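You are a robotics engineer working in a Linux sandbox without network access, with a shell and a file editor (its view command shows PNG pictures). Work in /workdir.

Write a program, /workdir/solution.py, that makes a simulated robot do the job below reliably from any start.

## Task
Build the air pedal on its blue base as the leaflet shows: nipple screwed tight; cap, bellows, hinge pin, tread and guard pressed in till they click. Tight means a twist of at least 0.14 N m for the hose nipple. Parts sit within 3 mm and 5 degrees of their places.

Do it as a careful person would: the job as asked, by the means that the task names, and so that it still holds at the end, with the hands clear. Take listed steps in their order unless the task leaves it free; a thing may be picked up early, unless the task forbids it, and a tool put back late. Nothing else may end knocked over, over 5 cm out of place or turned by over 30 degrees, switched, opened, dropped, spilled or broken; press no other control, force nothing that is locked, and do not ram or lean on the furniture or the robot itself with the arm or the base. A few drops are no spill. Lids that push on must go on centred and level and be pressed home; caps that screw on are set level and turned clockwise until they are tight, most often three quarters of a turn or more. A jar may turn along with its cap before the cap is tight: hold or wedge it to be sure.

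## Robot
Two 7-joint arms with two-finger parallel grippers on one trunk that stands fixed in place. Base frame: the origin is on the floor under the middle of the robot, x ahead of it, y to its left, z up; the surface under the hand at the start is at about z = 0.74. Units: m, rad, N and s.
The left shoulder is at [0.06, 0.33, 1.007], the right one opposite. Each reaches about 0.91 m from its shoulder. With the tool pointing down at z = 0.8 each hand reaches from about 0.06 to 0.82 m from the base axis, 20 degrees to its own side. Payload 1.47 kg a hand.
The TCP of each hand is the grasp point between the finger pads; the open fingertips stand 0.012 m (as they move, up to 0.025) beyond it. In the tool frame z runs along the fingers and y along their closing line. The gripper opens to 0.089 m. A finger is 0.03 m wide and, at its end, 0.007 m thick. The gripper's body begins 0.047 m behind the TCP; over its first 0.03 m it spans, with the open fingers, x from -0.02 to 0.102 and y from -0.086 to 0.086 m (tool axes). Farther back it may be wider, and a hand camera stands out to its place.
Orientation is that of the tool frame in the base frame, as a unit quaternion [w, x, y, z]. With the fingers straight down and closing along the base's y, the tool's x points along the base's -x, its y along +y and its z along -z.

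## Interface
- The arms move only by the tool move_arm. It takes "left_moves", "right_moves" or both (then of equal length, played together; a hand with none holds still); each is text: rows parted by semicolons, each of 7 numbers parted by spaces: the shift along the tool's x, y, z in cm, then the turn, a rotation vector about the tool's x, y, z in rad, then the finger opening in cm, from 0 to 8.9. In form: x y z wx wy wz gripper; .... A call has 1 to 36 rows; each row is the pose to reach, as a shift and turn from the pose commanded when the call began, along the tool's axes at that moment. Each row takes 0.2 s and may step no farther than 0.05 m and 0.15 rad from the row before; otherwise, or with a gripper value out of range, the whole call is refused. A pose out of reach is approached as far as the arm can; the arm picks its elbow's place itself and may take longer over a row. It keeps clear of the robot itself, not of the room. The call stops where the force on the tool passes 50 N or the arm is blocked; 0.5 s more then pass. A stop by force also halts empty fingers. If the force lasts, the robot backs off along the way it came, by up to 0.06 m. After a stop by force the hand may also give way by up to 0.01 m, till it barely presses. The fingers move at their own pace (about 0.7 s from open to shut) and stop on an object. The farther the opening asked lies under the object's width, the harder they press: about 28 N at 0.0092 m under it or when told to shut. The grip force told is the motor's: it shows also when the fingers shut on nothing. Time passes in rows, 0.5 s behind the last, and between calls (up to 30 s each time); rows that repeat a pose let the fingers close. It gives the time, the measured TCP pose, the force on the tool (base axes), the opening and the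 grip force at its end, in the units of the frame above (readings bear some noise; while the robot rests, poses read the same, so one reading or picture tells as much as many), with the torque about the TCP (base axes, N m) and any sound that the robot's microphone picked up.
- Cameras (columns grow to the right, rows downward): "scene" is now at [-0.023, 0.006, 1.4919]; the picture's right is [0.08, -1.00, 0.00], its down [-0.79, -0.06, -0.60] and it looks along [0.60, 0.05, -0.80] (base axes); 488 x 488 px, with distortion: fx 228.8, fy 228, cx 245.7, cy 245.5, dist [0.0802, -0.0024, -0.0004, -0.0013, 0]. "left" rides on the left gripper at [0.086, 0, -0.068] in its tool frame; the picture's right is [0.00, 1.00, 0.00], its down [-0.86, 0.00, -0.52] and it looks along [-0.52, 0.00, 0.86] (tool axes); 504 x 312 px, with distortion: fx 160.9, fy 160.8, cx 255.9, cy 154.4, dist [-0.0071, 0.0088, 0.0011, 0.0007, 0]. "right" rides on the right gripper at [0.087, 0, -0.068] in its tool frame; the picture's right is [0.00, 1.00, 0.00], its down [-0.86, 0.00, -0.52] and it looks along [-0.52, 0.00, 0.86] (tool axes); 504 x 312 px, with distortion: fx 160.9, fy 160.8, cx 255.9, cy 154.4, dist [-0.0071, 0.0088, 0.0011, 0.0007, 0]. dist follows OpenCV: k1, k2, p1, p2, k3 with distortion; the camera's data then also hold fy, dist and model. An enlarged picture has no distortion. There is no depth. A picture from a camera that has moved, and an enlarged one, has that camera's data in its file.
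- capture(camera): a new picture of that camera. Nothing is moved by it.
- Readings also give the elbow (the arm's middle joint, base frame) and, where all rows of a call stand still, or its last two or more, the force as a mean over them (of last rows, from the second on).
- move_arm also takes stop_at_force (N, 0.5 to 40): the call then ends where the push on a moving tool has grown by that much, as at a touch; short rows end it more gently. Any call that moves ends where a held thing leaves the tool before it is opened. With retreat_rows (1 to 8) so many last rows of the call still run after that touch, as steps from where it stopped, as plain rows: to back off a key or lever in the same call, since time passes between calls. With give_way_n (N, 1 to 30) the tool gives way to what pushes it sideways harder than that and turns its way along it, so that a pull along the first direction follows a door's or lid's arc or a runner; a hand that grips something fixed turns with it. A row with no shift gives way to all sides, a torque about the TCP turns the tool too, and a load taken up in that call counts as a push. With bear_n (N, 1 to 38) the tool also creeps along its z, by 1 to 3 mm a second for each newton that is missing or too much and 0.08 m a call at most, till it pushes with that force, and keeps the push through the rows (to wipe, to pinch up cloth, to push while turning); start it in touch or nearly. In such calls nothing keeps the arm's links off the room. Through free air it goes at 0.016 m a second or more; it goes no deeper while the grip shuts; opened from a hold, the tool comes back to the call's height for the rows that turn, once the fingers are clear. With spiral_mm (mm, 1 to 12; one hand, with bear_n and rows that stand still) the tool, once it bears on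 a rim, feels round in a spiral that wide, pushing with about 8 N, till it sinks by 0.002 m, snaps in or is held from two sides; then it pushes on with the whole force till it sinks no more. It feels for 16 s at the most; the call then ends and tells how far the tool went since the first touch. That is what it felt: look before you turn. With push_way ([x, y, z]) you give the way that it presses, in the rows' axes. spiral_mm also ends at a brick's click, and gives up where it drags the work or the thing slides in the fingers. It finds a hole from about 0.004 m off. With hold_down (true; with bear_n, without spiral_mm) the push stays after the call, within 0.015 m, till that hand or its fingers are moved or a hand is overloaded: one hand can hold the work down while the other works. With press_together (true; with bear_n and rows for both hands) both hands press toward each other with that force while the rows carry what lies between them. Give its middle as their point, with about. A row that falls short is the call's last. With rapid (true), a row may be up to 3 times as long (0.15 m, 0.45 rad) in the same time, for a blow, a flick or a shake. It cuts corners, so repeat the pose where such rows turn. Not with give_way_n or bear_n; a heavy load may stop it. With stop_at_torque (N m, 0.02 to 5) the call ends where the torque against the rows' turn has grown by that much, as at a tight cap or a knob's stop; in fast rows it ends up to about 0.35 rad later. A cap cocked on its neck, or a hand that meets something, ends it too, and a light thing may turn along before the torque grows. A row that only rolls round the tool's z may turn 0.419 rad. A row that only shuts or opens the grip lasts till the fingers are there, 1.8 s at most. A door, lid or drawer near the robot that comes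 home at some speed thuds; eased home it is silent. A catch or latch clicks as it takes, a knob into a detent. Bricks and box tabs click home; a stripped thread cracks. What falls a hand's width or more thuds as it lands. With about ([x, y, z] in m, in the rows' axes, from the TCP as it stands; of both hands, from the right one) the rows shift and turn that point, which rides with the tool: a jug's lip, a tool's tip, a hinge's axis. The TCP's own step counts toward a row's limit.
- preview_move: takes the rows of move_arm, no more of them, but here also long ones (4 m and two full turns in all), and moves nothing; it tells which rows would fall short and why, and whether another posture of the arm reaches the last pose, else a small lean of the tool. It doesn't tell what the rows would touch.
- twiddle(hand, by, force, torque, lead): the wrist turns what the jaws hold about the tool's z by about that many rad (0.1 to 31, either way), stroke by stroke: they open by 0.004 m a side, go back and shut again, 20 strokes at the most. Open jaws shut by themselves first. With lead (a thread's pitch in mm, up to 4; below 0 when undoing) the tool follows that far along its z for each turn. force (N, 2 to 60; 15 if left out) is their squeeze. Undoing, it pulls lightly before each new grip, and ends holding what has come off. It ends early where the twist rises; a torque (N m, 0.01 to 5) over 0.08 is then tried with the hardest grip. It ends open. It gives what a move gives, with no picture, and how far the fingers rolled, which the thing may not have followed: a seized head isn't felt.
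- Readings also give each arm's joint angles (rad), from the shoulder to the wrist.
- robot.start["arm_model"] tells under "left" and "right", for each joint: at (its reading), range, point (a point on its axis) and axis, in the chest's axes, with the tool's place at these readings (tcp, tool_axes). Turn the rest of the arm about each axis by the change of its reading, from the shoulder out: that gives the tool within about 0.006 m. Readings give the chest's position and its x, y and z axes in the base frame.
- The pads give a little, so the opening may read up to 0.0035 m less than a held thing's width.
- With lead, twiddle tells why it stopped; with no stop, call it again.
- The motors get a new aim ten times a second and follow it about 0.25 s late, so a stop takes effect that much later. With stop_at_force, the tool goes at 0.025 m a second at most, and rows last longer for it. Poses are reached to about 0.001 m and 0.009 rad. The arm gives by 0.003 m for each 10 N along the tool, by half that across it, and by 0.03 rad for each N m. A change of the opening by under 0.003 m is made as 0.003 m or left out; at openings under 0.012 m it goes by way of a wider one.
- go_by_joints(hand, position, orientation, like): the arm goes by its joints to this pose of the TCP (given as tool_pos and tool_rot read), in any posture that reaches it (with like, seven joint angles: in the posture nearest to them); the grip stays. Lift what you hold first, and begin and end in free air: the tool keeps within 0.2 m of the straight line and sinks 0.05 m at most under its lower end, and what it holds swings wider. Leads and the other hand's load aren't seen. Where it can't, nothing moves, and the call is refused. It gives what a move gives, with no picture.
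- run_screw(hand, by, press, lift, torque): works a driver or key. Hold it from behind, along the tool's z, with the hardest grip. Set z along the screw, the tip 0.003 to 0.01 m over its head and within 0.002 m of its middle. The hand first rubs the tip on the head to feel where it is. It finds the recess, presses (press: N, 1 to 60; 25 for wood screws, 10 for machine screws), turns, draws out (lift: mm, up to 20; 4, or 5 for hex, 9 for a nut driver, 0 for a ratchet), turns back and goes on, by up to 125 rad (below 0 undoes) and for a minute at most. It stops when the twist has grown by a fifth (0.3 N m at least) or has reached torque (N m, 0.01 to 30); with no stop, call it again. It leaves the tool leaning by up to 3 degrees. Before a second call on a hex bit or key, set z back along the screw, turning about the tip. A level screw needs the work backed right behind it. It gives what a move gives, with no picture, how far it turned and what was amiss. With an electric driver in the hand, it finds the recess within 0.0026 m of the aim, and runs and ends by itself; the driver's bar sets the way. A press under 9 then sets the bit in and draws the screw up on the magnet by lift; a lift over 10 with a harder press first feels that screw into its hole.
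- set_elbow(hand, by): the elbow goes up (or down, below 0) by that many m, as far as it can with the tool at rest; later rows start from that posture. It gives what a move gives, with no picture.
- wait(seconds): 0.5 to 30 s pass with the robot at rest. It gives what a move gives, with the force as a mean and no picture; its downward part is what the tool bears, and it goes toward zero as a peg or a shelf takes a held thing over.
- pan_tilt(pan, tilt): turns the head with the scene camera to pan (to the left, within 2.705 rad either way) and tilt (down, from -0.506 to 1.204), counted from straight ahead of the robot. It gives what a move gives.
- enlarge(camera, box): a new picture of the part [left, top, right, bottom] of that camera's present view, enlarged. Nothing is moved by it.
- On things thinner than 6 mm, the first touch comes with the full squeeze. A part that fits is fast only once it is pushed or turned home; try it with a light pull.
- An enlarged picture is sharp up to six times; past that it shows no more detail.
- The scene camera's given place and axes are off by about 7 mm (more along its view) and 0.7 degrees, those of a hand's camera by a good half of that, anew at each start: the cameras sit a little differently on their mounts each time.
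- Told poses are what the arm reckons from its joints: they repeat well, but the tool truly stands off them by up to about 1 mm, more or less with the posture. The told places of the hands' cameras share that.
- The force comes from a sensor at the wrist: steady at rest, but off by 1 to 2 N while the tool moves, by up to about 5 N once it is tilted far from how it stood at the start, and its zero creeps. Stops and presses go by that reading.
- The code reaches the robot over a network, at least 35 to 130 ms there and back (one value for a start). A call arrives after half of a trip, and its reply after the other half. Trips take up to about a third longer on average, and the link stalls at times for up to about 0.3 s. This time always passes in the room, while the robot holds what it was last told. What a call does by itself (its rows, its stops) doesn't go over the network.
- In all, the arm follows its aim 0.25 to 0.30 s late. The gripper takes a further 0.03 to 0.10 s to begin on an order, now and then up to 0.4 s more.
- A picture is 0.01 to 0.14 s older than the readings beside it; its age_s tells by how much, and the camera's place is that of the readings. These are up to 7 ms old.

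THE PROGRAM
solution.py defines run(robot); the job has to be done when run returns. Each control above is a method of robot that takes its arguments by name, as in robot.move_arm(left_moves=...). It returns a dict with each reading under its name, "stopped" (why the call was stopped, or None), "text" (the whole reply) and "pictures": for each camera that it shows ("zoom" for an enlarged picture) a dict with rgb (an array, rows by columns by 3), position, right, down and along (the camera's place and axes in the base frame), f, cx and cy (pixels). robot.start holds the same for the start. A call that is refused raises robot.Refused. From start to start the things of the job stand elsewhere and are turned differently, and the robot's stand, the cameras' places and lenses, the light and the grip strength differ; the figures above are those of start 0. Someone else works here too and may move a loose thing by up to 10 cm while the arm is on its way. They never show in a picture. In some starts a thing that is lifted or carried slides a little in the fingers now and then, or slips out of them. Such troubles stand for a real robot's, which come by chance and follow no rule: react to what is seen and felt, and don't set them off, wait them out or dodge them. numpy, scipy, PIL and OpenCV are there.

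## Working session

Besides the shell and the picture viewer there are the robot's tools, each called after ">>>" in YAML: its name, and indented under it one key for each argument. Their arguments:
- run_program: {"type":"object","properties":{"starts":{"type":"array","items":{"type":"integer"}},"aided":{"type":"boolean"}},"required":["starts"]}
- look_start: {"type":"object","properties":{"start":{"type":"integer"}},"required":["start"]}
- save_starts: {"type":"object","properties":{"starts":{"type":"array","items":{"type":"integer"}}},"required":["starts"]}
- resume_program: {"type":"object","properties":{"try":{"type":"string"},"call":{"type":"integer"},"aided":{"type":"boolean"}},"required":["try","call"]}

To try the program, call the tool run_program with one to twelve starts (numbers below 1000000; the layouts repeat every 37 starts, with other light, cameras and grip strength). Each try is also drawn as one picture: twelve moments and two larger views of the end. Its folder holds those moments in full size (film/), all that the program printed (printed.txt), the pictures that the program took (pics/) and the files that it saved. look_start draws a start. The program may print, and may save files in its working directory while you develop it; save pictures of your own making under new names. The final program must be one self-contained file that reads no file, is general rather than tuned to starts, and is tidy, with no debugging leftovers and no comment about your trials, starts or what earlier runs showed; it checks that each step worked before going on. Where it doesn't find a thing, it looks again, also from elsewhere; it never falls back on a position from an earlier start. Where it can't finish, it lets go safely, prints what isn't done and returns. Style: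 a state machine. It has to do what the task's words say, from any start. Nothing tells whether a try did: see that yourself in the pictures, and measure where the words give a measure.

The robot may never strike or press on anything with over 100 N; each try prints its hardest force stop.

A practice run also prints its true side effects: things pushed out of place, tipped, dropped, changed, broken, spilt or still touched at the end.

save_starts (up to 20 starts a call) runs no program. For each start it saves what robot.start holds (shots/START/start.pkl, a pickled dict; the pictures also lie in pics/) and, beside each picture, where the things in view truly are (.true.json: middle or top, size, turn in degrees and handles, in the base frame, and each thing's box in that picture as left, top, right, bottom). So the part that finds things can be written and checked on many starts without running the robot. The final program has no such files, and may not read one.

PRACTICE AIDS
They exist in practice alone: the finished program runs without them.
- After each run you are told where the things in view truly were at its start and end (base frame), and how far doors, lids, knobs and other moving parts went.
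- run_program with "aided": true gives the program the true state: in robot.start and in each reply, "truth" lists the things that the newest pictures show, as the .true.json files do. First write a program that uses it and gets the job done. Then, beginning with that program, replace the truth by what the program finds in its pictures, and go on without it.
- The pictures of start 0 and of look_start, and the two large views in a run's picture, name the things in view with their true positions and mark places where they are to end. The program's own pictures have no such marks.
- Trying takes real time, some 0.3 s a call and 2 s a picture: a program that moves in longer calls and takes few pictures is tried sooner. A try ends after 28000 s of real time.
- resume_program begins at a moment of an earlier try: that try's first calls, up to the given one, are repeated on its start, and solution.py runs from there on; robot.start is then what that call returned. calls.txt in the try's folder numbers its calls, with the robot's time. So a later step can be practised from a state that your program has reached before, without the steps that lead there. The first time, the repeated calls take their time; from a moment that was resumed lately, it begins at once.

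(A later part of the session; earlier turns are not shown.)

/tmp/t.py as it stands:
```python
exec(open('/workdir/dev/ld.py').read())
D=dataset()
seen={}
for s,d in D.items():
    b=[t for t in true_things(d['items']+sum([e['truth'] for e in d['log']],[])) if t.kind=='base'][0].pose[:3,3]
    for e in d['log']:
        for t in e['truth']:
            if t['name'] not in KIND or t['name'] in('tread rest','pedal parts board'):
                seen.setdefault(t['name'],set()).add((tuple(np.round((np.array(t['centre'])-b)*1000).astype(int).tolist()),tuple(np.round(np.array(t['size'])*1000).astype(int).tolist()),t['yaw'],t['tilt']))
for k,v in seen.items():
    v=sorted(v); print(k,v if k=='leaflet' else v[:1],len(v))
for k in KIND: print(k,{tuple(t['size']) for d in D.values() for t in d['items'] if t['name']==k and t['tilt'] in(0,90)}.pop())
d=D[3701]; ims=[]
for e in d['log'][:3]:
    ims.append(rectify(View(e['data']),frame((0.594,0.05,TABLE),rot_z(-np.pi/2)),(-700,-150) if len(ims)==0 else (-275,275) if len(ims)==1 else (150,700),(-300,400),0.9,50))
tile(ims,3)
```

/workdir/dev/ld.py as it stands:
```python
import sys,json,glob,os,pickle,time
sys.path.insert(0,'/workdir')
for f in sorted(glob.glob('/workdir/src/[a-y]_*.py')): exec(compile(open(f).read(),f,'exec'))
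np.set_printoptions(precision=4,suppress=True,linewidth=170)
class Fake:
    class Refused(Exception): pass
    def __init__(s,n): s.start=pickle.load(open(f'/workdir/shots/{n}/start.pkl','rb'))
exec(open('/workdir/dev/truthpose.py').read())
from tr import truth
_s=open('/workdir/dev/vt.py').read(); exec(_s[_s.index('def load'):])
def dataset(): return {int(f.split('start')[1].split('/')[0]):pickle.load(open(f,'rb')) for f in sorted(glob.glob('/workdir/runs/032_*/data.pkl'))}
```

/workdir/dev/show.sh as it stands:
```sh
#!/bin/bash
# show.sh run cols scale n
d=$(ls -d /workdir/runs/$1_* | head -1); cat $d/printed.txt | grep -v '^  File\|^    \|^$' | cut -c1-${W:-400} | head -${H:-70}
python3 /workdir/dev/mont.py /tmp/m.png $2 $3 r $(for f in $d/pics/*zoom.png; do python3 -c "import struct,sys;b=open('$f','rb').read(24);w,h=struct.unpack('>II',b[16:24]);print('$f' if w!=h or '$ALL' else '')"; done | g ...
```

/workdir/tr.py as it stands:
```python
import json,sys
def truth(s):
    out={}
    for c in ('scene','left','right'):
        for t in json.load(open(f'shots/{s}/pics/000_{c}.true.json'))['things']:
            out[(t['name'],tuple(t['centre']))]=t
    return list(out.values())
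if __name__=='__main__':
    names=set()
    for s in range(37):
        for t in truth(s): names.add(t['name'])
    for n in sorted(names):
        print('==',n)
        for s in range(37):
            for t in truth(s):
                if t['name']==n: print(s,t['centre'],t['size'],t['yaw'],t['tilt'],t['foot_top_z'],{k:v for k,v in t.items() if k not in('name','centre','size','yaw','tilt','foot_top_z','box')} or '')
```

View /tmp/m.png

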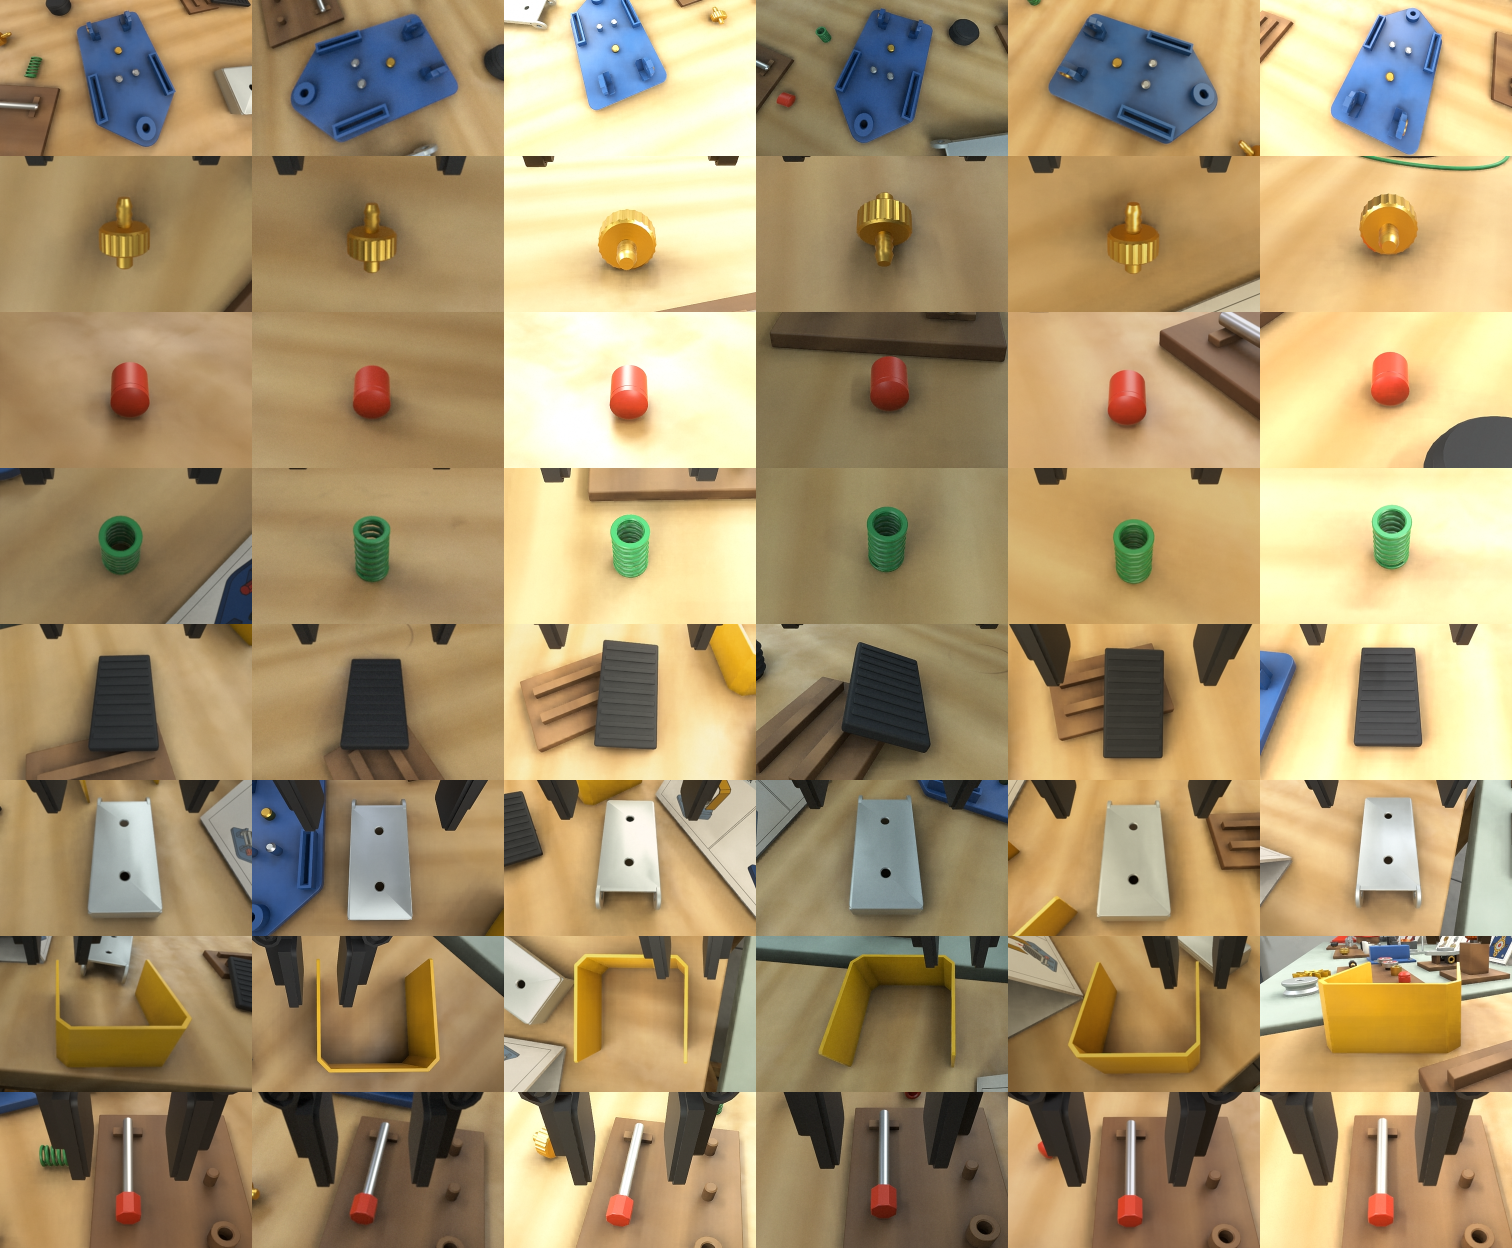

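```bash
cd /workdir; echo "if os.path.exists('/tmp/m.png'): os.remove('/tmp/m.png')" >> dev/ld.py; sed -i 's|^d=\$(ls|rm -f /tmp/m.png; d=$(ls|' dev/show.sh; sed -i "s/np.array(t\['size'\])/np.array(t.get('size',[0]))/; s/t\['yaw'\],t\['tilt'\]))/t.get('yaw'),t.get('tilt')))/" /tmp/t.py; python3 /tmp/t.py
```

```text
belt pulley [((-191, 505, 9), (40, 40, 18), -90.0, 0)] 1
carbon brush [((-124, 541, 16), (14, 14, 36), -95.0, 90)] 2
green spade terminal [((-85, -586, 3), (11, 7, 27), -180.0, 90)] 1
shaft cap [((-62, 464, 16), (17, 17, 15), -90.0, 0)] 1
cooling fan [((-189, 600, 6), (56, 56, 12), -90.0, 0)] 1
shaft collar [((-62, 518, 16), (18, 18, 15), -90.0, 0)] 1
bearing board [((-94, 545, 10), (210, 116, 21), -90.0, 0)] 1
pedal parts board [((8, -196, 10), (150, 110, 21), -80.0, 0)] 12
leaflet [((238, -35, 133), (420, 193, 265), -90.0, 0), ((247, -124, 133), (420, 193, 265), -89.0, 0), ((255, -38, 133), (420, 193, 265), -91.0, 0), ((260, -53, 133), (420, 193, 265), -86.0, 0), ((278, 60, 133), (420, 193, 265), -90.0, 0), ((281, 11, 133), (420, 193, 265), -89.0, 0), ((282, -1, 133), (420, 193, 265), -88.0, 0), ((286, -91, 133), (420, 193, 265), -89.0, 0), ((290, 0, 133), (420, 193, 265), -90.0, 0)] 9
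tread rest [((-129, 186, 8), (68, 100, 16), -78.0, 0)] 9
black spade terminal [((-45, -586, 3), (11, 7, 27), -180.0, 90)] 1
green motor wire [((-18, -509, 8), (0,), None, None)] 1
bench motor cord [((157, -409, 13), (0,), None, None)] 1
bench motor plug [((249, -445, 11), (26, 22, 66), -180.0, 90)] 2
black motor wire [((4, -525, 10), (0,), None, None)] 1
white motor wire [((25, -541, 13), (0,), None, None)] 2
motor armature [((66, 480, 114), (40, 40, 204), -90.0, 0)] 1
armature block [((66, 480, 30), (80, 100, 61), -90.0, 0)] 1
brush bracket [((66, 600, 27), (58, 98, 32), -90.0, 0)] 1
bracket rest [((66, 600, 14), (80, 110, 29), -90.0, 0)] 1
ball bearing [((-62, 572, 19), (30, 30, 9), -90.0, 0)] 2
white spade terminal [((-5, -587, 3), (11, 7, 27), -180.0, 90)] 2
pedal base (0.12, 0.198, 0.047)
hose nipple (0.024, 0.024, 0.035)
dust cap (0.015, 0.015, 0.019)
air bellows (0.044, 0.044, 0.029)
return spring (0.017, 0.017, 0.03)
pedal treadle (0.058, 0.128, 0.026)
hinge pin (0.016, 0.016, 0.094)
ribbed tread (0.048, 0.088, 0.013)
toe guard (0.099, 0.05, 0.095)
pedal parts board (0.15, 0.11, 0.021)
tread rest (0.068, 0.1, 0.016)
```

View /tmp/m.png

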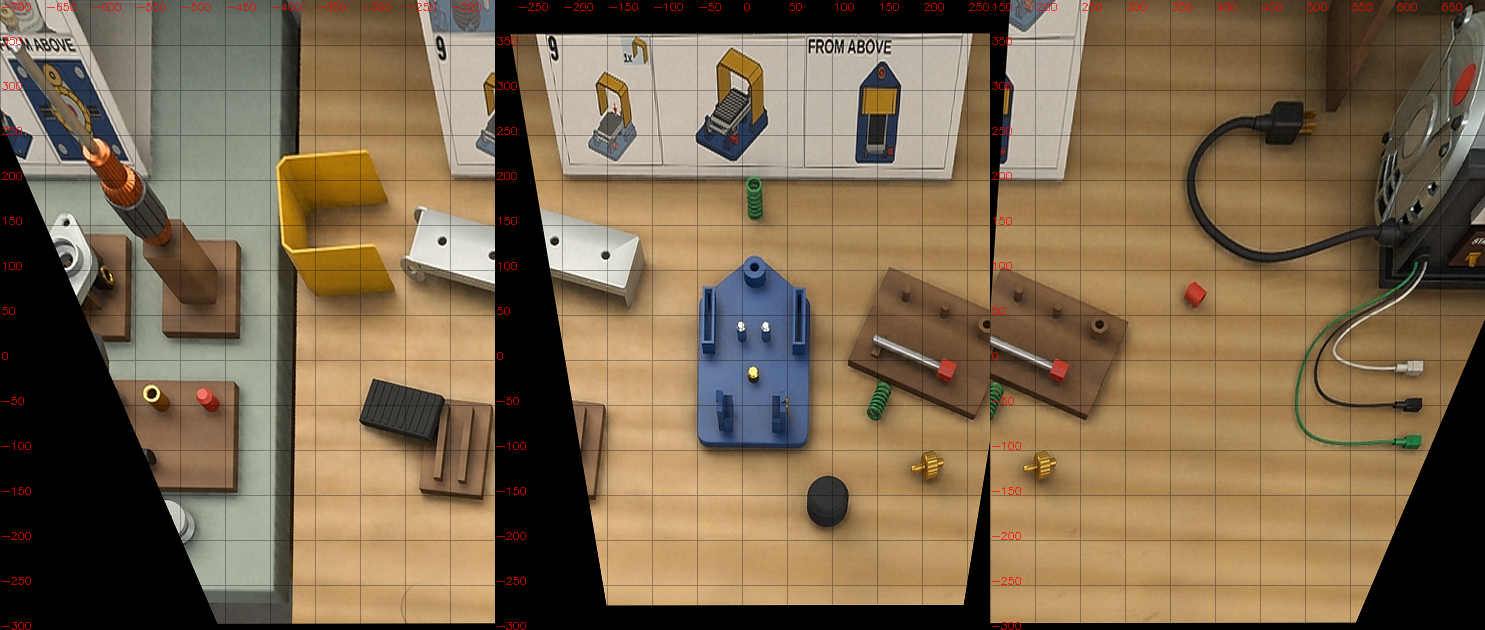

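```bash
cd /workdir; cat src/a_geom.py src/b_shapes.py
```

```text
import collections
import functools
import itertools

import cv2
import numpy as np
from scipy.spatial import ConvexHull
from scipy.spatial.transform import Rotation

MM = 0.001
UP = np.array([0.0, 0.0, 1.0])
rad = np.radians


# ----------------------------------------------------------------------------
# Rigid motions (4 x 4 matrices) and convex solids
# ----------------------------------------------------------------------------

def rot(w):
    return Rotation.from_rotvec(w).as_matrix()


def rotvec(R):
    return Rotation.from_matrix(R).as_rotvec()


def rot_x(a):
    c, s = np.cos(a), np.sin(a)
    return np.array([[1, 0, 0], [0, c, -s], [0, s, c]])


def rot_y(a):
    c, s = np.cos(a), np.sin(a)
    return np.array([[c, 0, s], [0, 1, 0], [-s, 0, c]])


def rot_z(a):
    c, s = np.cos(a), np.sin(a)
    return np.array([[c, -s, 0], [s, c, 0], [0, 0, 1]])


def frame(p=(0, 0, 0), R=None):
    T = np.eye(4)
    T[:3, 3] = p
    if R is not None:
        T[:3, :3] = R
    return T


def inv(T):
    return frame(-T[:3, :3].T @ T[:3, 3], T[:3, :3].T)


def carry(T, points):
    return np.asarray(points, float) @ T[:3, :3].T + T[:3, 3]


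def shifted(T, d):
    return frame(T[:3, 3] + d, T[:3, :3])


def turned(T, w, centre):
    """T turned by the rotation vector w about a point, both in the outer frame."""
    R = rot(w)
    return frame(centre + R @ (T[:3, 3] - centre), R @ T[:3, :3])


def unit(v):
    v = np.asarray(v, float)
    return v / (np.linalg.norm(v, axis=-1, keepdims=True) + 1e-12)


def heading(v):
    return np.arctan2(v[1], v[0])


def wrap(a):
    return (a + np.pi) % (2 * np.pi) - np.pi


def angle(u, v):
    return np.arccos(np.clip(unit(u) @ unit(v), -1, 1))


def swing(u, v):
    """The shortest rotation vector that takes direction u to direction v."""
    return unit(np.cross(u, v)) * angle(u, v)


class Solid:
    """A convex body given by its corners in mm. drawn: 2 all edges show, 1 its outline, 0 none."""

    def __init__(self, corners, drawn=2):
        self.corners = np.asarray(corners, float) * MM
        self.drawn = drawn
        hull = ConvexHull(self.corners)
        eq = hull.equations
        self.planes = eq[np.unique(np.round(eq * [1, 1, 1, 100], 4) + 0.0, axis=0, return_index=True)[1]]
        i, k = np.nonzero(hull.neighbors > np.arange(len(eq))[:, None])
        j = hull.neighbors[i, k]
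        bend = np.sum(eq[i, :3] * eq[j, :3], axis=1)
        i, j, k, bend = (a[bend < 0.9999] for a in (i, j, k, bend))
        self.edges = np.stack([hull.simplices[i, (k + 1) % 3], hull.simplices[i, (k + 2) % 3]], 1)
        self.sides = np.stack([eq[i, :3], eq[j, :3]], 1)
        self.sharp = bend < 0.85
        self.middle = (self.corners.min(0) + self.corners.max(0)) / 2
        self.half = self.corners.max(0) - self.middle
        self.radius = np.linalg.norm(self.corners - self.middle, axis=1).max()

    def gap(self, points, within):
        """How far points (3 x n) lie outside: never overstated, and closely reckoned if under within."""
        gap = np.linalg.norm(np.maximum(np.abs(points - self.middle[:, None]) - self.half[:, None], 0), axis=0)
        near = np.nonzero(gap < within)[0]
        faces = (np.ascontiguousarray(self.planes[:, :3]) @ points[:, near] + self.planes[:, 3:]).max(0)
        gap[near] = np.where(faces > 0, np.maximum(gap[near], faces), faces)
        return gap

    def hides(self, points, eye, skin=0.00015):
        a = points @ self.planes[:, :3].T + self.planes[:, 3] + skin
        b = self.planes[:, :3] @ eye + self.planes[:, 3] + skin
        t = a / np.where(np.abs(a - b) < 1e-12, 1e-12, a - b)
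        enter = np.where(a > 0, np.where(b > 0, 9.0, t), 0.0).max(1)
        leave = np.where((a <= 0) & (b > 0), t, 1.0).min(1)
        return enter < leave


class Mark:
    """A closed line (mm) on a face with the given normal, such as the rim of a hole."""

    def __init__(self, corners, normal):
        self.corners = np.asarray(corners, float) * MM
        n = len(self.corners)
        self.edges = np.stack([np.arange(n), (np.arange(n) + 1) % n], 1)
        self.normal = np.asarray(normal, float)


def ring(r, level, at=(0, 0), axis=2, n=32):
    t = (np.arange(n) + 0.5) * 2 * np.pi / n
    return np.insert(np.stack([at[0] + r * np.cos(t), at[1] + r * np.sin(t)], 1), axis, level, axis=1)


def lathe(profile, at=(0, 0), axis=2, n=32, drawn=2):
    return Solid(np.vstack([ring(r, level, at, axis, n) for r, level in profile]), drawn)


def prism(outline, low, high, axis=2, drawn=2):
    outline = np.asarray(outline, float)
    return Solid(np.vstack([np.insert(outline, axis, level, axis=1) for level in (low, high)]), drawn)


def block(x, y, z, drawn=2):
    return Solid(list(itertools.product(x, y, z)), drawn)


def arc(at, r, start, end, n=6):
    t = rad(np.linspace(start, end, n))
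    return np.stack([at[0] + r * np.cos(t), at[1] + r * np.sin(t)], 1)


class Shape:
    """A rigid thing: convex solids, and marks on their faces."""

    def __init__(self, solids, marks=()):
        self.solids, self.marks = list(solids), list(marks)
        self.corners = np.vstack([s.corners for s in self.solids + self.marks])
        self.middle = (self.corners.min(0) + self.corners.max(0)) / 2
        self.radius = np.linalg.norm(self.corners - self.middle, axis=1).max()

    def gap(self, points, within=np.inf):
        points = np.ascontiguousarray(np.transpose(points))
        return np.min([s.gap(points, within) for s in self.solids], axis=0)

    def hides(self, points, eye):
        hidden = np.zeros(len(points), bool)
        ray = unit(points - eye)
        for s in self.solids:
            near = ~hidden & (np.linalg.norm(np.cross(ray, s.middle - eye), axis=1) < s.radius)
            if near.any():
                hidden[near] = s.hides(points[near], eye)
        return hidden

    def seen_edges(self, eye):
        """Corner pairs of the edges that face the eye, and for outline edges their outward side."""
        pairs, outward, first = [], [], 0
        for s in self.solids:
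            if s.drawn:
                ray = unit(eye - s.corners[s.edges[:, 0]])
                facing = np.einsum('eij,ej->ei', s.sides, ray)
                outline = (facing[:, 0] > 0) != (facing[:, 1] > 0)
                keep = outline | ((facing > 0.05).all(1) & s.sharp & (s.drawn == 2))
                pairs.append(s.edges[keep] + first)
                outward.append((s.sides.sum(1) * outline[:, None])[keep])
            first += len(s.corners)
        for m in self.marks:
            if unit(eye - m.corners.mean(0)) @ m.normal > 0.2:
                pairs.append(m.edges + first)
                outward.append(np.zeros((len(m.edges), 3)))
            first += len(m.corners)
        return np.vstack(pairs), np.vstack(outward)


# ----------------------------------------------------------------------------
# Pictures
# ----------------------------------------------------------------------------

class View:
    """A picture with its camera. mount: the camera's error in its own axes (shift, turn)."""

    def __init__(self, data, mount=None):
        self.rgb = np.asarray(data['rgb'])
        self.height, self.width = self.rgb.shape[:2]
        axes = np.array([data['right'], data['down'], data['along']], float).T
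        u, _, vt = np.linalg.svd(axes)
        self.told = frame(data['position'], u @ vt)
        self.f = float(data['f'])
        self.centre = np.array([data['cx'], data['cy']], float)
        self.hand = None
        self.remount(np.zeros(6) if mount is None else mount)
        self.smooth = cv2.GaussianBlur(self.rgb.astype(np.float32), (0, 0), 0.8)

    def remount(self, mount):
        self.pose = self.told @ frame(mount[:3], rot(mount[3:6]))
        self.eye = self.pose[:3, 3]

    def depth(self, points):
        return (np.asarray(points) - self.eye) @ self.pose[:3, 2]

    def project(self, points):
        q = (np.asarray(points) - self.eye) @ self.pose[:3, :3]
        return q[..., :2] / np.maximum(q[..., 2:], 1e-3) * self.f + self.centre - 0.5

    def rays(self, pixels):
        xy = (np.asarray(pixels, float) + 0.5 - self.centre) / self.f
        return np.concatenate([xy, np.ones_like(xy[..., :1])], -1) @ self.pose[:3, :3].T

    def on_level(self, pixels, z):
        d = self.rays(pixels)
        return self.eye + d * ((z - self.eye[2]) / np.minimum(d[..., 2:], -1e-3))

    def inside(self, pixels, margin=0):
        size = np.array([self.width, self.height])
        return ((pixels >= margin) & (pixels <= size - 1 - margin)).all(-1)

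    def sample(self, image, pixels):
        p = np.asarray(pixels, np.float32)
        flat = p.reshape(len(p), -1, 2)
        out = cv2.remap(image, flat[..., 0], flat[..., 1], cv2.INTER_LINEAR, borderMode=cv2.BORDER_REPLICATE)
        return out.reshape(p.shape[:-1] + image.shape[2:])


class Outline:
    """Points along the edges of a shape that a view should show."""

    def __init__(self, view, shape, pose, covers=(), spacing=5.0):
        eye = carry(inv(pose), view.eye)
        pairs, outward = shape.seen_edges(eye)
        ends = view.project(carry(pose, shape.corners))[pairs]
        length = np.minimum(np.linalg.norm(ends[:, 1] - ends[:, 0], axis=1), 2000)
        total = np.cumsum(length)
        marks = np.arange(spacing / 2, total[-1], spacing)
        k = np.searchsorted(total, marks)
        self.pairs, self.share = pairs[k], (1 - (total[k] - marks) / length[k])[:, None]
        self.outward = outward[k]
        along = unit(ends[k, 1] - ends[k, 0])
        self.normals = along[:, ::-1] * [1, -1]
        self.points = self.on(shape.corners)
        world = carry(pose, self.points)
        self.pixels = view.project(world)
        self.keep(view.inside(self.pixels, 4) & (view.depth(world) > 0.02))
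        self.keep(~shape.hides(self.points, eye))
        for other, T in covers:
            back = inv(T)
            self.keep(~other.hides(carry(back @ pose, self.points), carry(back, view.eye)))
        beyond = view.project(carry(pose, self.points + 0.0002 * self.outward)) - self.pixels
        self.normals[np.sum(beyond * self.normals, 1) < 0] *= -1

    def on(self, corners):
        return corners[self.pairs[:, 0]] * (1 - self.share) + corners[self.pairs[:, 1]] * self.share

    def keep(self, which):
        for name in ('pairs', 'share', 'outward', 'normals', 'points', 'pixels'):
            setattr(self, name, getattr(self, name)[which])

    def search(self, view, reach):
        """Finds the nearest strong colour step across each point: sets found (pixels) and weight."""
        n = len(self.points)
        if n == 0:
            self.found, self.weight, self.offset = np.zeros((0, 2)), np.zeros(0), np.zeros(0)
            return
        steps = np.arange(-int(np.ceil(reach)) - 2, int(np.ceil(reach)) + 3)
        along = self.normals[:, ::-1] * [1, -1]
        grid = (self.pixels[:, None, None] + steps[None, :, None, None] * self.normals[:, None, None]
                + np.array([-1.5, 0, 1.5])[None, None, :, None] * along[:, None, None])
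        colour = view.sample(view.smooth, grid).mean(2)
        slope = np.linalg.norm(colour[:, 2:] - colour[:, :-2], axis=2) / 2
        mid = slope[:, 1:-1]
        peak = (mid >= slope[:, :-2]) & (mid >= slope[:, 2:])
        score = peak * np.sqrt(np.minimum(mid, 25)) * np.exp(-0.5 * (steps[2:-2] / (0.7 * reach)) ** 2)
        k, rows = score.argmax(1), np.arange(n)
        a, b, c = slope[rows, k], slope[rows, k + 1], slope[rows, k + 2]
        self.offset = steps[k + 2] + np.clip(0.5 * (a - c) / np.minimum(a - 2 * b + c, -1e-6), -0.5, 0.5)
        self.found = self.pixels + self.offset[:, None] * self.normals
        self.weight = np.clip((b - 2.5) / 8, 0, 1) * peak[rows, k]


def solve(residuals, x, weight, scale, spread, prior=None, rounds=3):
    """Robust Gauss-Newton with a Gaussian prior; returns the solution and its covariance."""
    x = np.array(x, float)
    prior = np.zeros(len(x)) if prior is None else prior
    r = residuals(x)
    J = np.stack([(residuals(x + 1e-5 * e) - r) / 1e-5 for e in np.eye(len(x))], 1)
    step, stiff = np.zeros(len(x)), 1 / np.asarray(spread, float) ** 2
    for _ in range(rounds):
        w = weight / (1 + ((r + J @ step) / scale) ** 2) ** 2 / max(1.0, scale) ** 2
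        H = J.T @ (J * w[:, None]) + np.diag(stiff)
        step = -np.linalg.solve(H, J.T @ (w * r) + stiff * (x - prior))
    return x + step, np.linalg.inv(H)


# ----------------------------------------------------------------------------
# What the things look like (mm, each in its own frame)
# ----------------------------------------------------------------------------

SIDES = (1, -1)
BOSS, STUD, POST, SLOT, HINGE = (79, 0), (-29, 0), (14, 13), (26, 48), (-74, 32)
PEG_HOLES = (29, 85)


def mirrored(half):
    return np.vstack([half, np.asarray(half) * [1, -1]])


def oblong(x, y, z):
    return [(x[0], y[0], z), (x[1], y[0], z), (x[1], y[1], z), (x[0], y[1], z)]


def base_shape():
    """Origin under the middle of the plate, x toward the boss."""
    def plate(inset, z):
        half = np.vstack([arc((-87, 48), 12 - inset, 90, 180), arc((49, 48), 12 - inset, 50, 90, 4),
                          arc((79.5, 0), 19.5 - inset, 4, 48)])
        return np.insert(mirrored(half), 2, z, axis=1)

    solids = [Solid(np.vstack([plate(0, 2), plate(0, 10), plate(1, 11)]), 1),
              lathe([(6, 11), (6, 18.5), (4.5, 20)], STUD, drawn=1), lathe([(11.9, 11), (11.9, 23)], BOSS),
              lathe([(8, -38), (8, -36)], HINGE, axis=1)]
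    marks = [Mark(ring(4.55, 23, BOSS), UP), Mark(ring(5.3, -38, HINGE, axis=1), (0, -1, 0))]
    for s in SIDES:
        solids += [lathe([(5, 11), (5, 25), (3, 27)], (POST[0], s * POST[1]), drawn=1),
                   block((-4, 56), (s * 41.5, s * 54.5), (11, 25)),
                   prism([(-87, 11), (-61, 11), (-63, 38), (-69, 42), (-79, 42), (-85, 38)], s * 30, s * 36, axis=1),
                   prism([(s * 30, 42), (s * 36, 42), (s * 36, 47)], -79, -69, axis=0)]
        solids += [prism([(-74, 11), (-74, 13.5), (x, 27.3), (x, 11)], s * 21, s * 29.8, axis=1) for x in (-88, -60)]
        marks.append(Mark(oblong((-1.5, 53.5), (s * 44, s * 52), 25), UP))
    return Shape(solids, marks)


def treadle_shape():
    """Origin in the middle of the hinge axis, x toward the toe."""
    solids = [block((0.8, 114), (-28.4, 28.4), (8, 11.7)), block((112, 114.5), (-28, 28), (-13, 8))]
    marks = [Mark(ring(4.8, 11.7, (x, 0)), UP) for x in PEG_HOLES]
    for s in SIDES:
        solids += [lathe([(12.8, s * 25.5), (12.8, s * 28.7)], axis=1),
                   block((12, 112), (s * 25.5, s * 28.4), (1, 8), drawn=1)]
        marks.append(Mark(ring(5, s * 28.7, axis=1), (0, s, 0)))
    return Shape(solids, marks)


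def guard_shape():
    """Origin between the feet, z toward the roof, y from leg to leg."""
    solids = [block((-25, 25), (-40, 40), (92, 95))]
    for s in SIDES:
        solids += [block((-25, 25), (s * 46.5, s * 49.5), (0, 85.5)),
                   prism([(s * 49.5, 85.5), (s * 40, 95), (s * 38.7, 92), (s * 46.5, 84.2)], -25, 25, axis=0)]
    return Shape(solids)


# The round parts have z along their axis, and up once they are fitted.
SHAPES = {
    'base': base_shape(),
    'nipple': Shape([lathe([(3, -9), (4, -8), (4, 0)], drawn=1),
                     lathe([(11, 0), (12.2, 1.3), (12.2, 10.7), (11, 12)], drawn=1),
                     lathe([(3.8, 12), (3.8, 22.5), (2.7, 26)], drawn=1)]),
    'cap': Shape([lathe([(7.4, 0), (7.4, 17), (5.1, 19)], drawn=1)], [Mark(ring(5.2, 0), -UP)]),
    'bellows': Shape([lathe([(19, 0), (22, 4), (22, 22), (17, 29)], drawn=1)]),
    'spring': Shape([lathe([(8.3, 0), (8.3, 29.5)], drawn=1)]),
    'treadle': treadle_shape(),
    'pin': Shape([lathe([(8.66, 0), (8.66, 16)], n=8), lathe([(2, -78), (4, -75), (4, 0)], drawn=1)]),
    'tread': Shape([block((-44, 44), (-24, 24), (3, 12), drawn=1)]),
    'guard': guard_shape(),
    'board': Shape([block((-75, 75), (-55, 55), (0, 9)), lathe([(4, 9), (4, 21)], (-47, 32)),
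                    lathe([(4, 9), (4, 21)], (-2, 32)), lathe([(9, 9), (9, 21)], (48, 30))]),
    'rest': Shape([block((-50, 50), (-34, 34), (0, 8))]
                  + [block((-39, 39), (s * 9, s * 17), (8, 16)) for s in SIDES]),
}

WIDEST = 0.089


def tip_length(opening):
    """How far the fingertips stand beyond the TCP; they swing on links 55 mm long."""
    return np.sqrt(0.055 ** 2 - (opening / 2 - 0.009) ** 2) - 0.030


def hand_balls(opening):
    """Balls (x, y, z, radius, in the tool frame) that cover the hand."""
    half, tip = opening / 2 / MM, tip_length(opening) / MM
    share = opening / WIDEST
    knuckle, elbow = np.array([half + 10, tip - 45]), np.array([45 + 34 * share, -38 - 28 * share])
    finger = list(itertools.product((-14.5, -7, 0, 7, 14.5), (half + 1, half + 5),
                                    tip - np.array([1, 6, 12, 19, 26, 32, 38]), [1]))
    finger += itertools.product((-5, 5), [half + 9.5], tip - np.array([10, 18, 26, 34]), [3])
    finger += itertools.product((-9, 0, 9), [half + 10], tip - np.array([43, 50]), [7])
    finger += [(0, *(knuckle + t * (elbow - knuckle)), 11) for t in (0.33, 0.67, 1)]
    balls = finger + [(x, -y, z, r) for x, y, z, r in finger]
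    for z in (-56, -70, -88, -110, -135):
        depth = np.interp(z, (-155, -47), (30, 13))
        balls += itertools.product((-depth, depth), (-44, -29, -15, 0, 15, 29, 44), [z], [12])
    balls += itertools.product((83, 103), (-7, 7), (-70, -91), [12])
    balls += [(70, 0, -97, 13), (52, 0, -109, 13), (0, 0, -165, 48), (0, 0, -205, 50), (0, 0, -247, 55)]
    return np.array(balls, float) * MM
```

```bash
cd /workdir; cat src/c_arm.py src/e_camera.py; cat dev/ld.py dev/mk.sh
```

```text
# ----------------------------------------------------------------------------
# The arms
# ----------------------------------------------------------------------------

class Setback(Exception):
    """A step did not work; it may be tried again."""


class Chain:
    """The kinematics of one arm, for many postures at once."""

    EASY = np.array([0.0, 0.3, 0.0, 1.7, 0.0, 1.2, 0.0])

    def __init__(self, model, chest):
        self.rest = np.array(model['at'])
        self.low, self.high = np.array(model['range']).T
        self.points = carry(chest, model['point'])
        self.axes = unit(np.array(model['axis']) @ chest[:3, :3].T)
        u, _, vt = np.linalg.svd(np.array(model['tool_axes']).T)
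        self.tool = chest @ frame(model['tcp'], u @ vt)

    def forward(self, q):
        """Tool poses, and a point on each joint's axis and that axis."""
        T = np.tile(np.eye(4), (len(q), 1, 1))
        points, axes = [], []
        for point, axis, turn in zip(self.points, self.axes, (q - self.rest).T):
            points.append(T[:, :3, :3] @ point + T[:, :3, 3])
            axes.append(T[:, :3, :3] @ axis)
            step = np.tile(np.eye(4), (len(q), 1, 1))
            step[:, :3, :3] = rot(turn[:, None] * axis)
            step[:, :3, 3] = point - step[:, :3, :3] @ point
            T = T @ step
        return T @ self.tool, np.stack(points, 1), np.stack(axes, 1)

    def inverse(self, poses, seed=None):
        """Postures for the poses, and how strained each is (infinite where there is none)."""
        if seed is None:
            out = poses[:, :3, 3] - 0.2 * poses[:, :3, 2] - self.points[0]
            easy = np.tile(self.EASY, (len(poses), 1))
            easy[:, 0] = -np.arctan2(out[:, 1], out[:, 0])
            q = easy.copy()
            T = self.forward(q)[0]
            q[:, 6] = -rotvec(T[:, :3, :3].transpose(0, 2, 1) @ poses[:, :3, :3])[:, 2]
        else:
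            easy = np.broadcast_to(seed, (len(poses), 7))
            q = easy.copy()
        for k in range(26):
            T, points, axes = self.forward(q)
            miss = np.hstack([poses[:, :3, 3] - T[:, :3, 3],
                              0.3 * rotvec(poses[:, :3, :3] @ T[:, :3, :3].transpose(0, 2, 1))])
            J = np.concatenate([np.cross(axes, T[:, None, :3, 3] - points), 0.3 * axes], 2)
            pull = (easy - q) * [0.2, 0, 0.4, 0, 0.1, 0, 0] * (k < 16)
            want = miss - np.einsum('nji,nj->ni', J, pull)
            damping = (3e-3 if k < 8 else 1e-4) * np.eye(6)
            step = pull + (J @ np.linalg.solve(J.transpose(0, 2, 1) @ J + damping, want[..., None]))[..., 0]
            q += step / np.maximum(1, np.abs(step).max(1, keepdims=True) / 0.5)
        if seed is None:
            q = wrap(q)
        room = np.minimum(q - self.low, self.high - q).min(1)
        strain = (0.1 * np.sum((q[:, [2, 4]] / 1.5) ** 2, 1) + np.maximum(0, 0.6 - room)
                  + 2 * np.maximum(0, 1.0 - q[:, 3]) + np.maximum(0, q[:, 3] - 2.6))
        usable = (np.linalg.norm(miss, axis=1) < 3e-4) & (room > 0.1) & (q[:, 3] > 0.62)
        return q, np.where(usable, strain, np.inf)

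    def link_balls(self, q):
        """Balls that cover the forearm."""
        points = self.forward(q)[1]
        share = np.linspace(0, 1, 5)[None, :, None]
        centres = points[:, None, 5] * (1 - share) + points[:, None, 3] * share
        return np.concatenate([centres, np.full(centres.shape[:2] + (1,), 0.07)], 2)


def between(a, b, share):
    w = rotvec(a[:3, :3].T @ b[:3, :3])
    return frame(a[:3, 3] + share * (b[:3, 3] - a[:3, 3]), a[:3, :3] @ rot(share * w))


def apart(a, b):
    """The distance and the angle between two poses."""
    return np.linalg.norm(a[:3, 3] - b[:3, 3]), np.linalg.norm(rotvec(a[:3, :3].T @ b[:3, :3]))


class Arm:
    """One arm. aim is the pose that it was last told, pose the one that it reads."""

    def __init__(self, robot, side):
        self.robot, self.side = robot, side
        start = robot.start
        chest = frame(start['chest position'], np.array(start['chest axes']).T)
        self.chain = Chain(start['arm_model'][side], chest)
        self.note(start)
        self.aim, self.asked = self.pose, WIDEST
        self.load = None
        self.clicks = 0

    def note(self, reply):
        w, x, y, z = reply[self.side + '_tool_rot']
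        self.pose = frame(reply[self.side + '_tool_pos'], Rotation.from_quat([x, y, z, w]).as_matrix())
        self.joints = np.array(reply[self.side + '_joint angles'])
        self.opening = reply[self.side + '_opening']
        self.force = np.array(reply[self.side + '_contact_force'])
        self.torque = np.array(reply[self.side + '_ft_torque'])
        self.stopped, self.text = reply['stopped'], reply['text']

    def order(self, control, **arguments):
        try:
            self.note(control(**arguments))
        except self.robot.Refused as refusal:
            raise Setback('the %s arm refused: %s' % (self.side, refusal))
        self.clicks += 'click' in self.text

    def play(self, poses, openings=None, **options):
        """Plays the poses as rows. Returns False if it was stopped on the way."""
        openings = np.broadcast_to(self.asked if openings is None else openings, len(poses))
        for first in range(0, len(poses), 36):
            rows = []
            for pose, opening in zip(poses[first:first + 36], openings[first:]):
                step = inv(self.aim) @ pose
                rows.append(' '.join('%.4f' % v for v in (*step[:3, 3] * 100, *rotvec(step[:3, :3]), opening * 100)))
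            self.order(self.robot.move_arm, **{self.side + '_moves': ';'.join(rows)}, **options)
            self.asked = opening
            distance, turn = apart(pose, self.pose)
            adrift = 'bear_n' in options or distance > 0.012 or turn > 0.1
            self.aim = self.pose if self.stopped or adrift else pose
            if self.stopped:
                return False
        return True

    def rows_to(self, goal, pace=0.04, start=None):
        start = self.aim if start is None else start
        distance, turn = apart(start, goal)
        n = max(1, int(np.ceil(max(distance / pace, turn / 0.14))))
        return [between(start, goal, k / n) for k in range(1, n + 1)]

    def line(self, goal, opening=None, pace=0.04, dwell=0, **options):
        return self.play(self.rows_to(goal, pace) + [goal] * dwell, opening, **options)

    def grip(self, opening):
        self.play([self.aim], opening)

    def swing_to(self, goal, posture):
        x, y, z, w = Rotation.from_matrix(goal[:3, :3]).as_quat()
        self.order(self.robot.go_by_joints, hand=self.side, position=goal[:3, 3].tolist(),
                   orientation=[w, x, y, z], like=posture.tolist())
        self.aim = self.pose if self.stopped else goal
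        return not self.stopped


# ----------------------------------------------------------------------------
# The cameras
# ----------------------------------------------------------------------------

class Camera:
    """The scene camera, or the one that rides on an arm. mount is its error, once that is known."""

    def __init__(self, robot, name, data, arm=None):
        self.robot, self.name, self.arm = robot, name, arm
        self.mount = np.zeros(6)
        self.whole = View(data)
        self.seat = inv(arm.pose) @ self.whole.told if arm else None

    def look(self, points, margin=0.012):
        """An enlarged picture that shows the points and a margin (m) round them."""
        whole = self.whole
        if self.arm:
            whole.told = self.arm.pose @ self.seat
        whole.remount(self.mount)
        size = np.array([whole.width, whole.height])
        pixels = whole.project(points)
        pad = margin * whole.f / max(np.median(whole.depth(points)), 0.05)
        low, high = np.clip(pixels.min(0) - pad, 0, size), np.clip(pixels.max(0) + pad, 0, size)
        half = size / 2 * np.clip(((high - low) / size).max(), 1 / 6, 1)
        centre = np.clip((low + high) / 2, half, size - half)
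        box = np.round(np.r_[centre - half, centre + half]).astype(int).tolist()
        view = View(self.robot.enlarge(camera=self.name, box=box)['pictures']['zoom'], self.mount)
        view.hand = (self.arm.pose, self.arm.opening) if self.arm else None
        return view
import sys,json,glob,os,pickle,time
sys.path.insert(0,'/workdir')
for f in sorted(glob.glob('/workdir/src/[a-y]_*.py')): exec(compile(open(f).read(),f,'exec'))
np.set_printoptions(precision=4,suppress=True,linewidth=170)
class Fake:
    class Refused(Exception): pass
    def __init__(s,n): s.start=pickle.load(open(f'/workdir/shots/{n}/start.pkl','rb'))
exec(open('/workdir/dev/truthpose.py').read())
from tr import truth
_s=open('/workdir/dev/vt.py').read(); exec(_s[_s.index('def load'):])
def dataset(): return {int(f.split('start')[1].split('/')[0]):pickle.load(open(f,'rb')) for f in sorted(glob.glob('/workdir/runs/032_*/data.pkl'))}
if os.path.exists('/tmp/m.png'): os.remove('/tmp/m.png')
#!/bin/bash
cat /workdir/src/[a-y]_*.py "$@" > /workdir/solution.py
```

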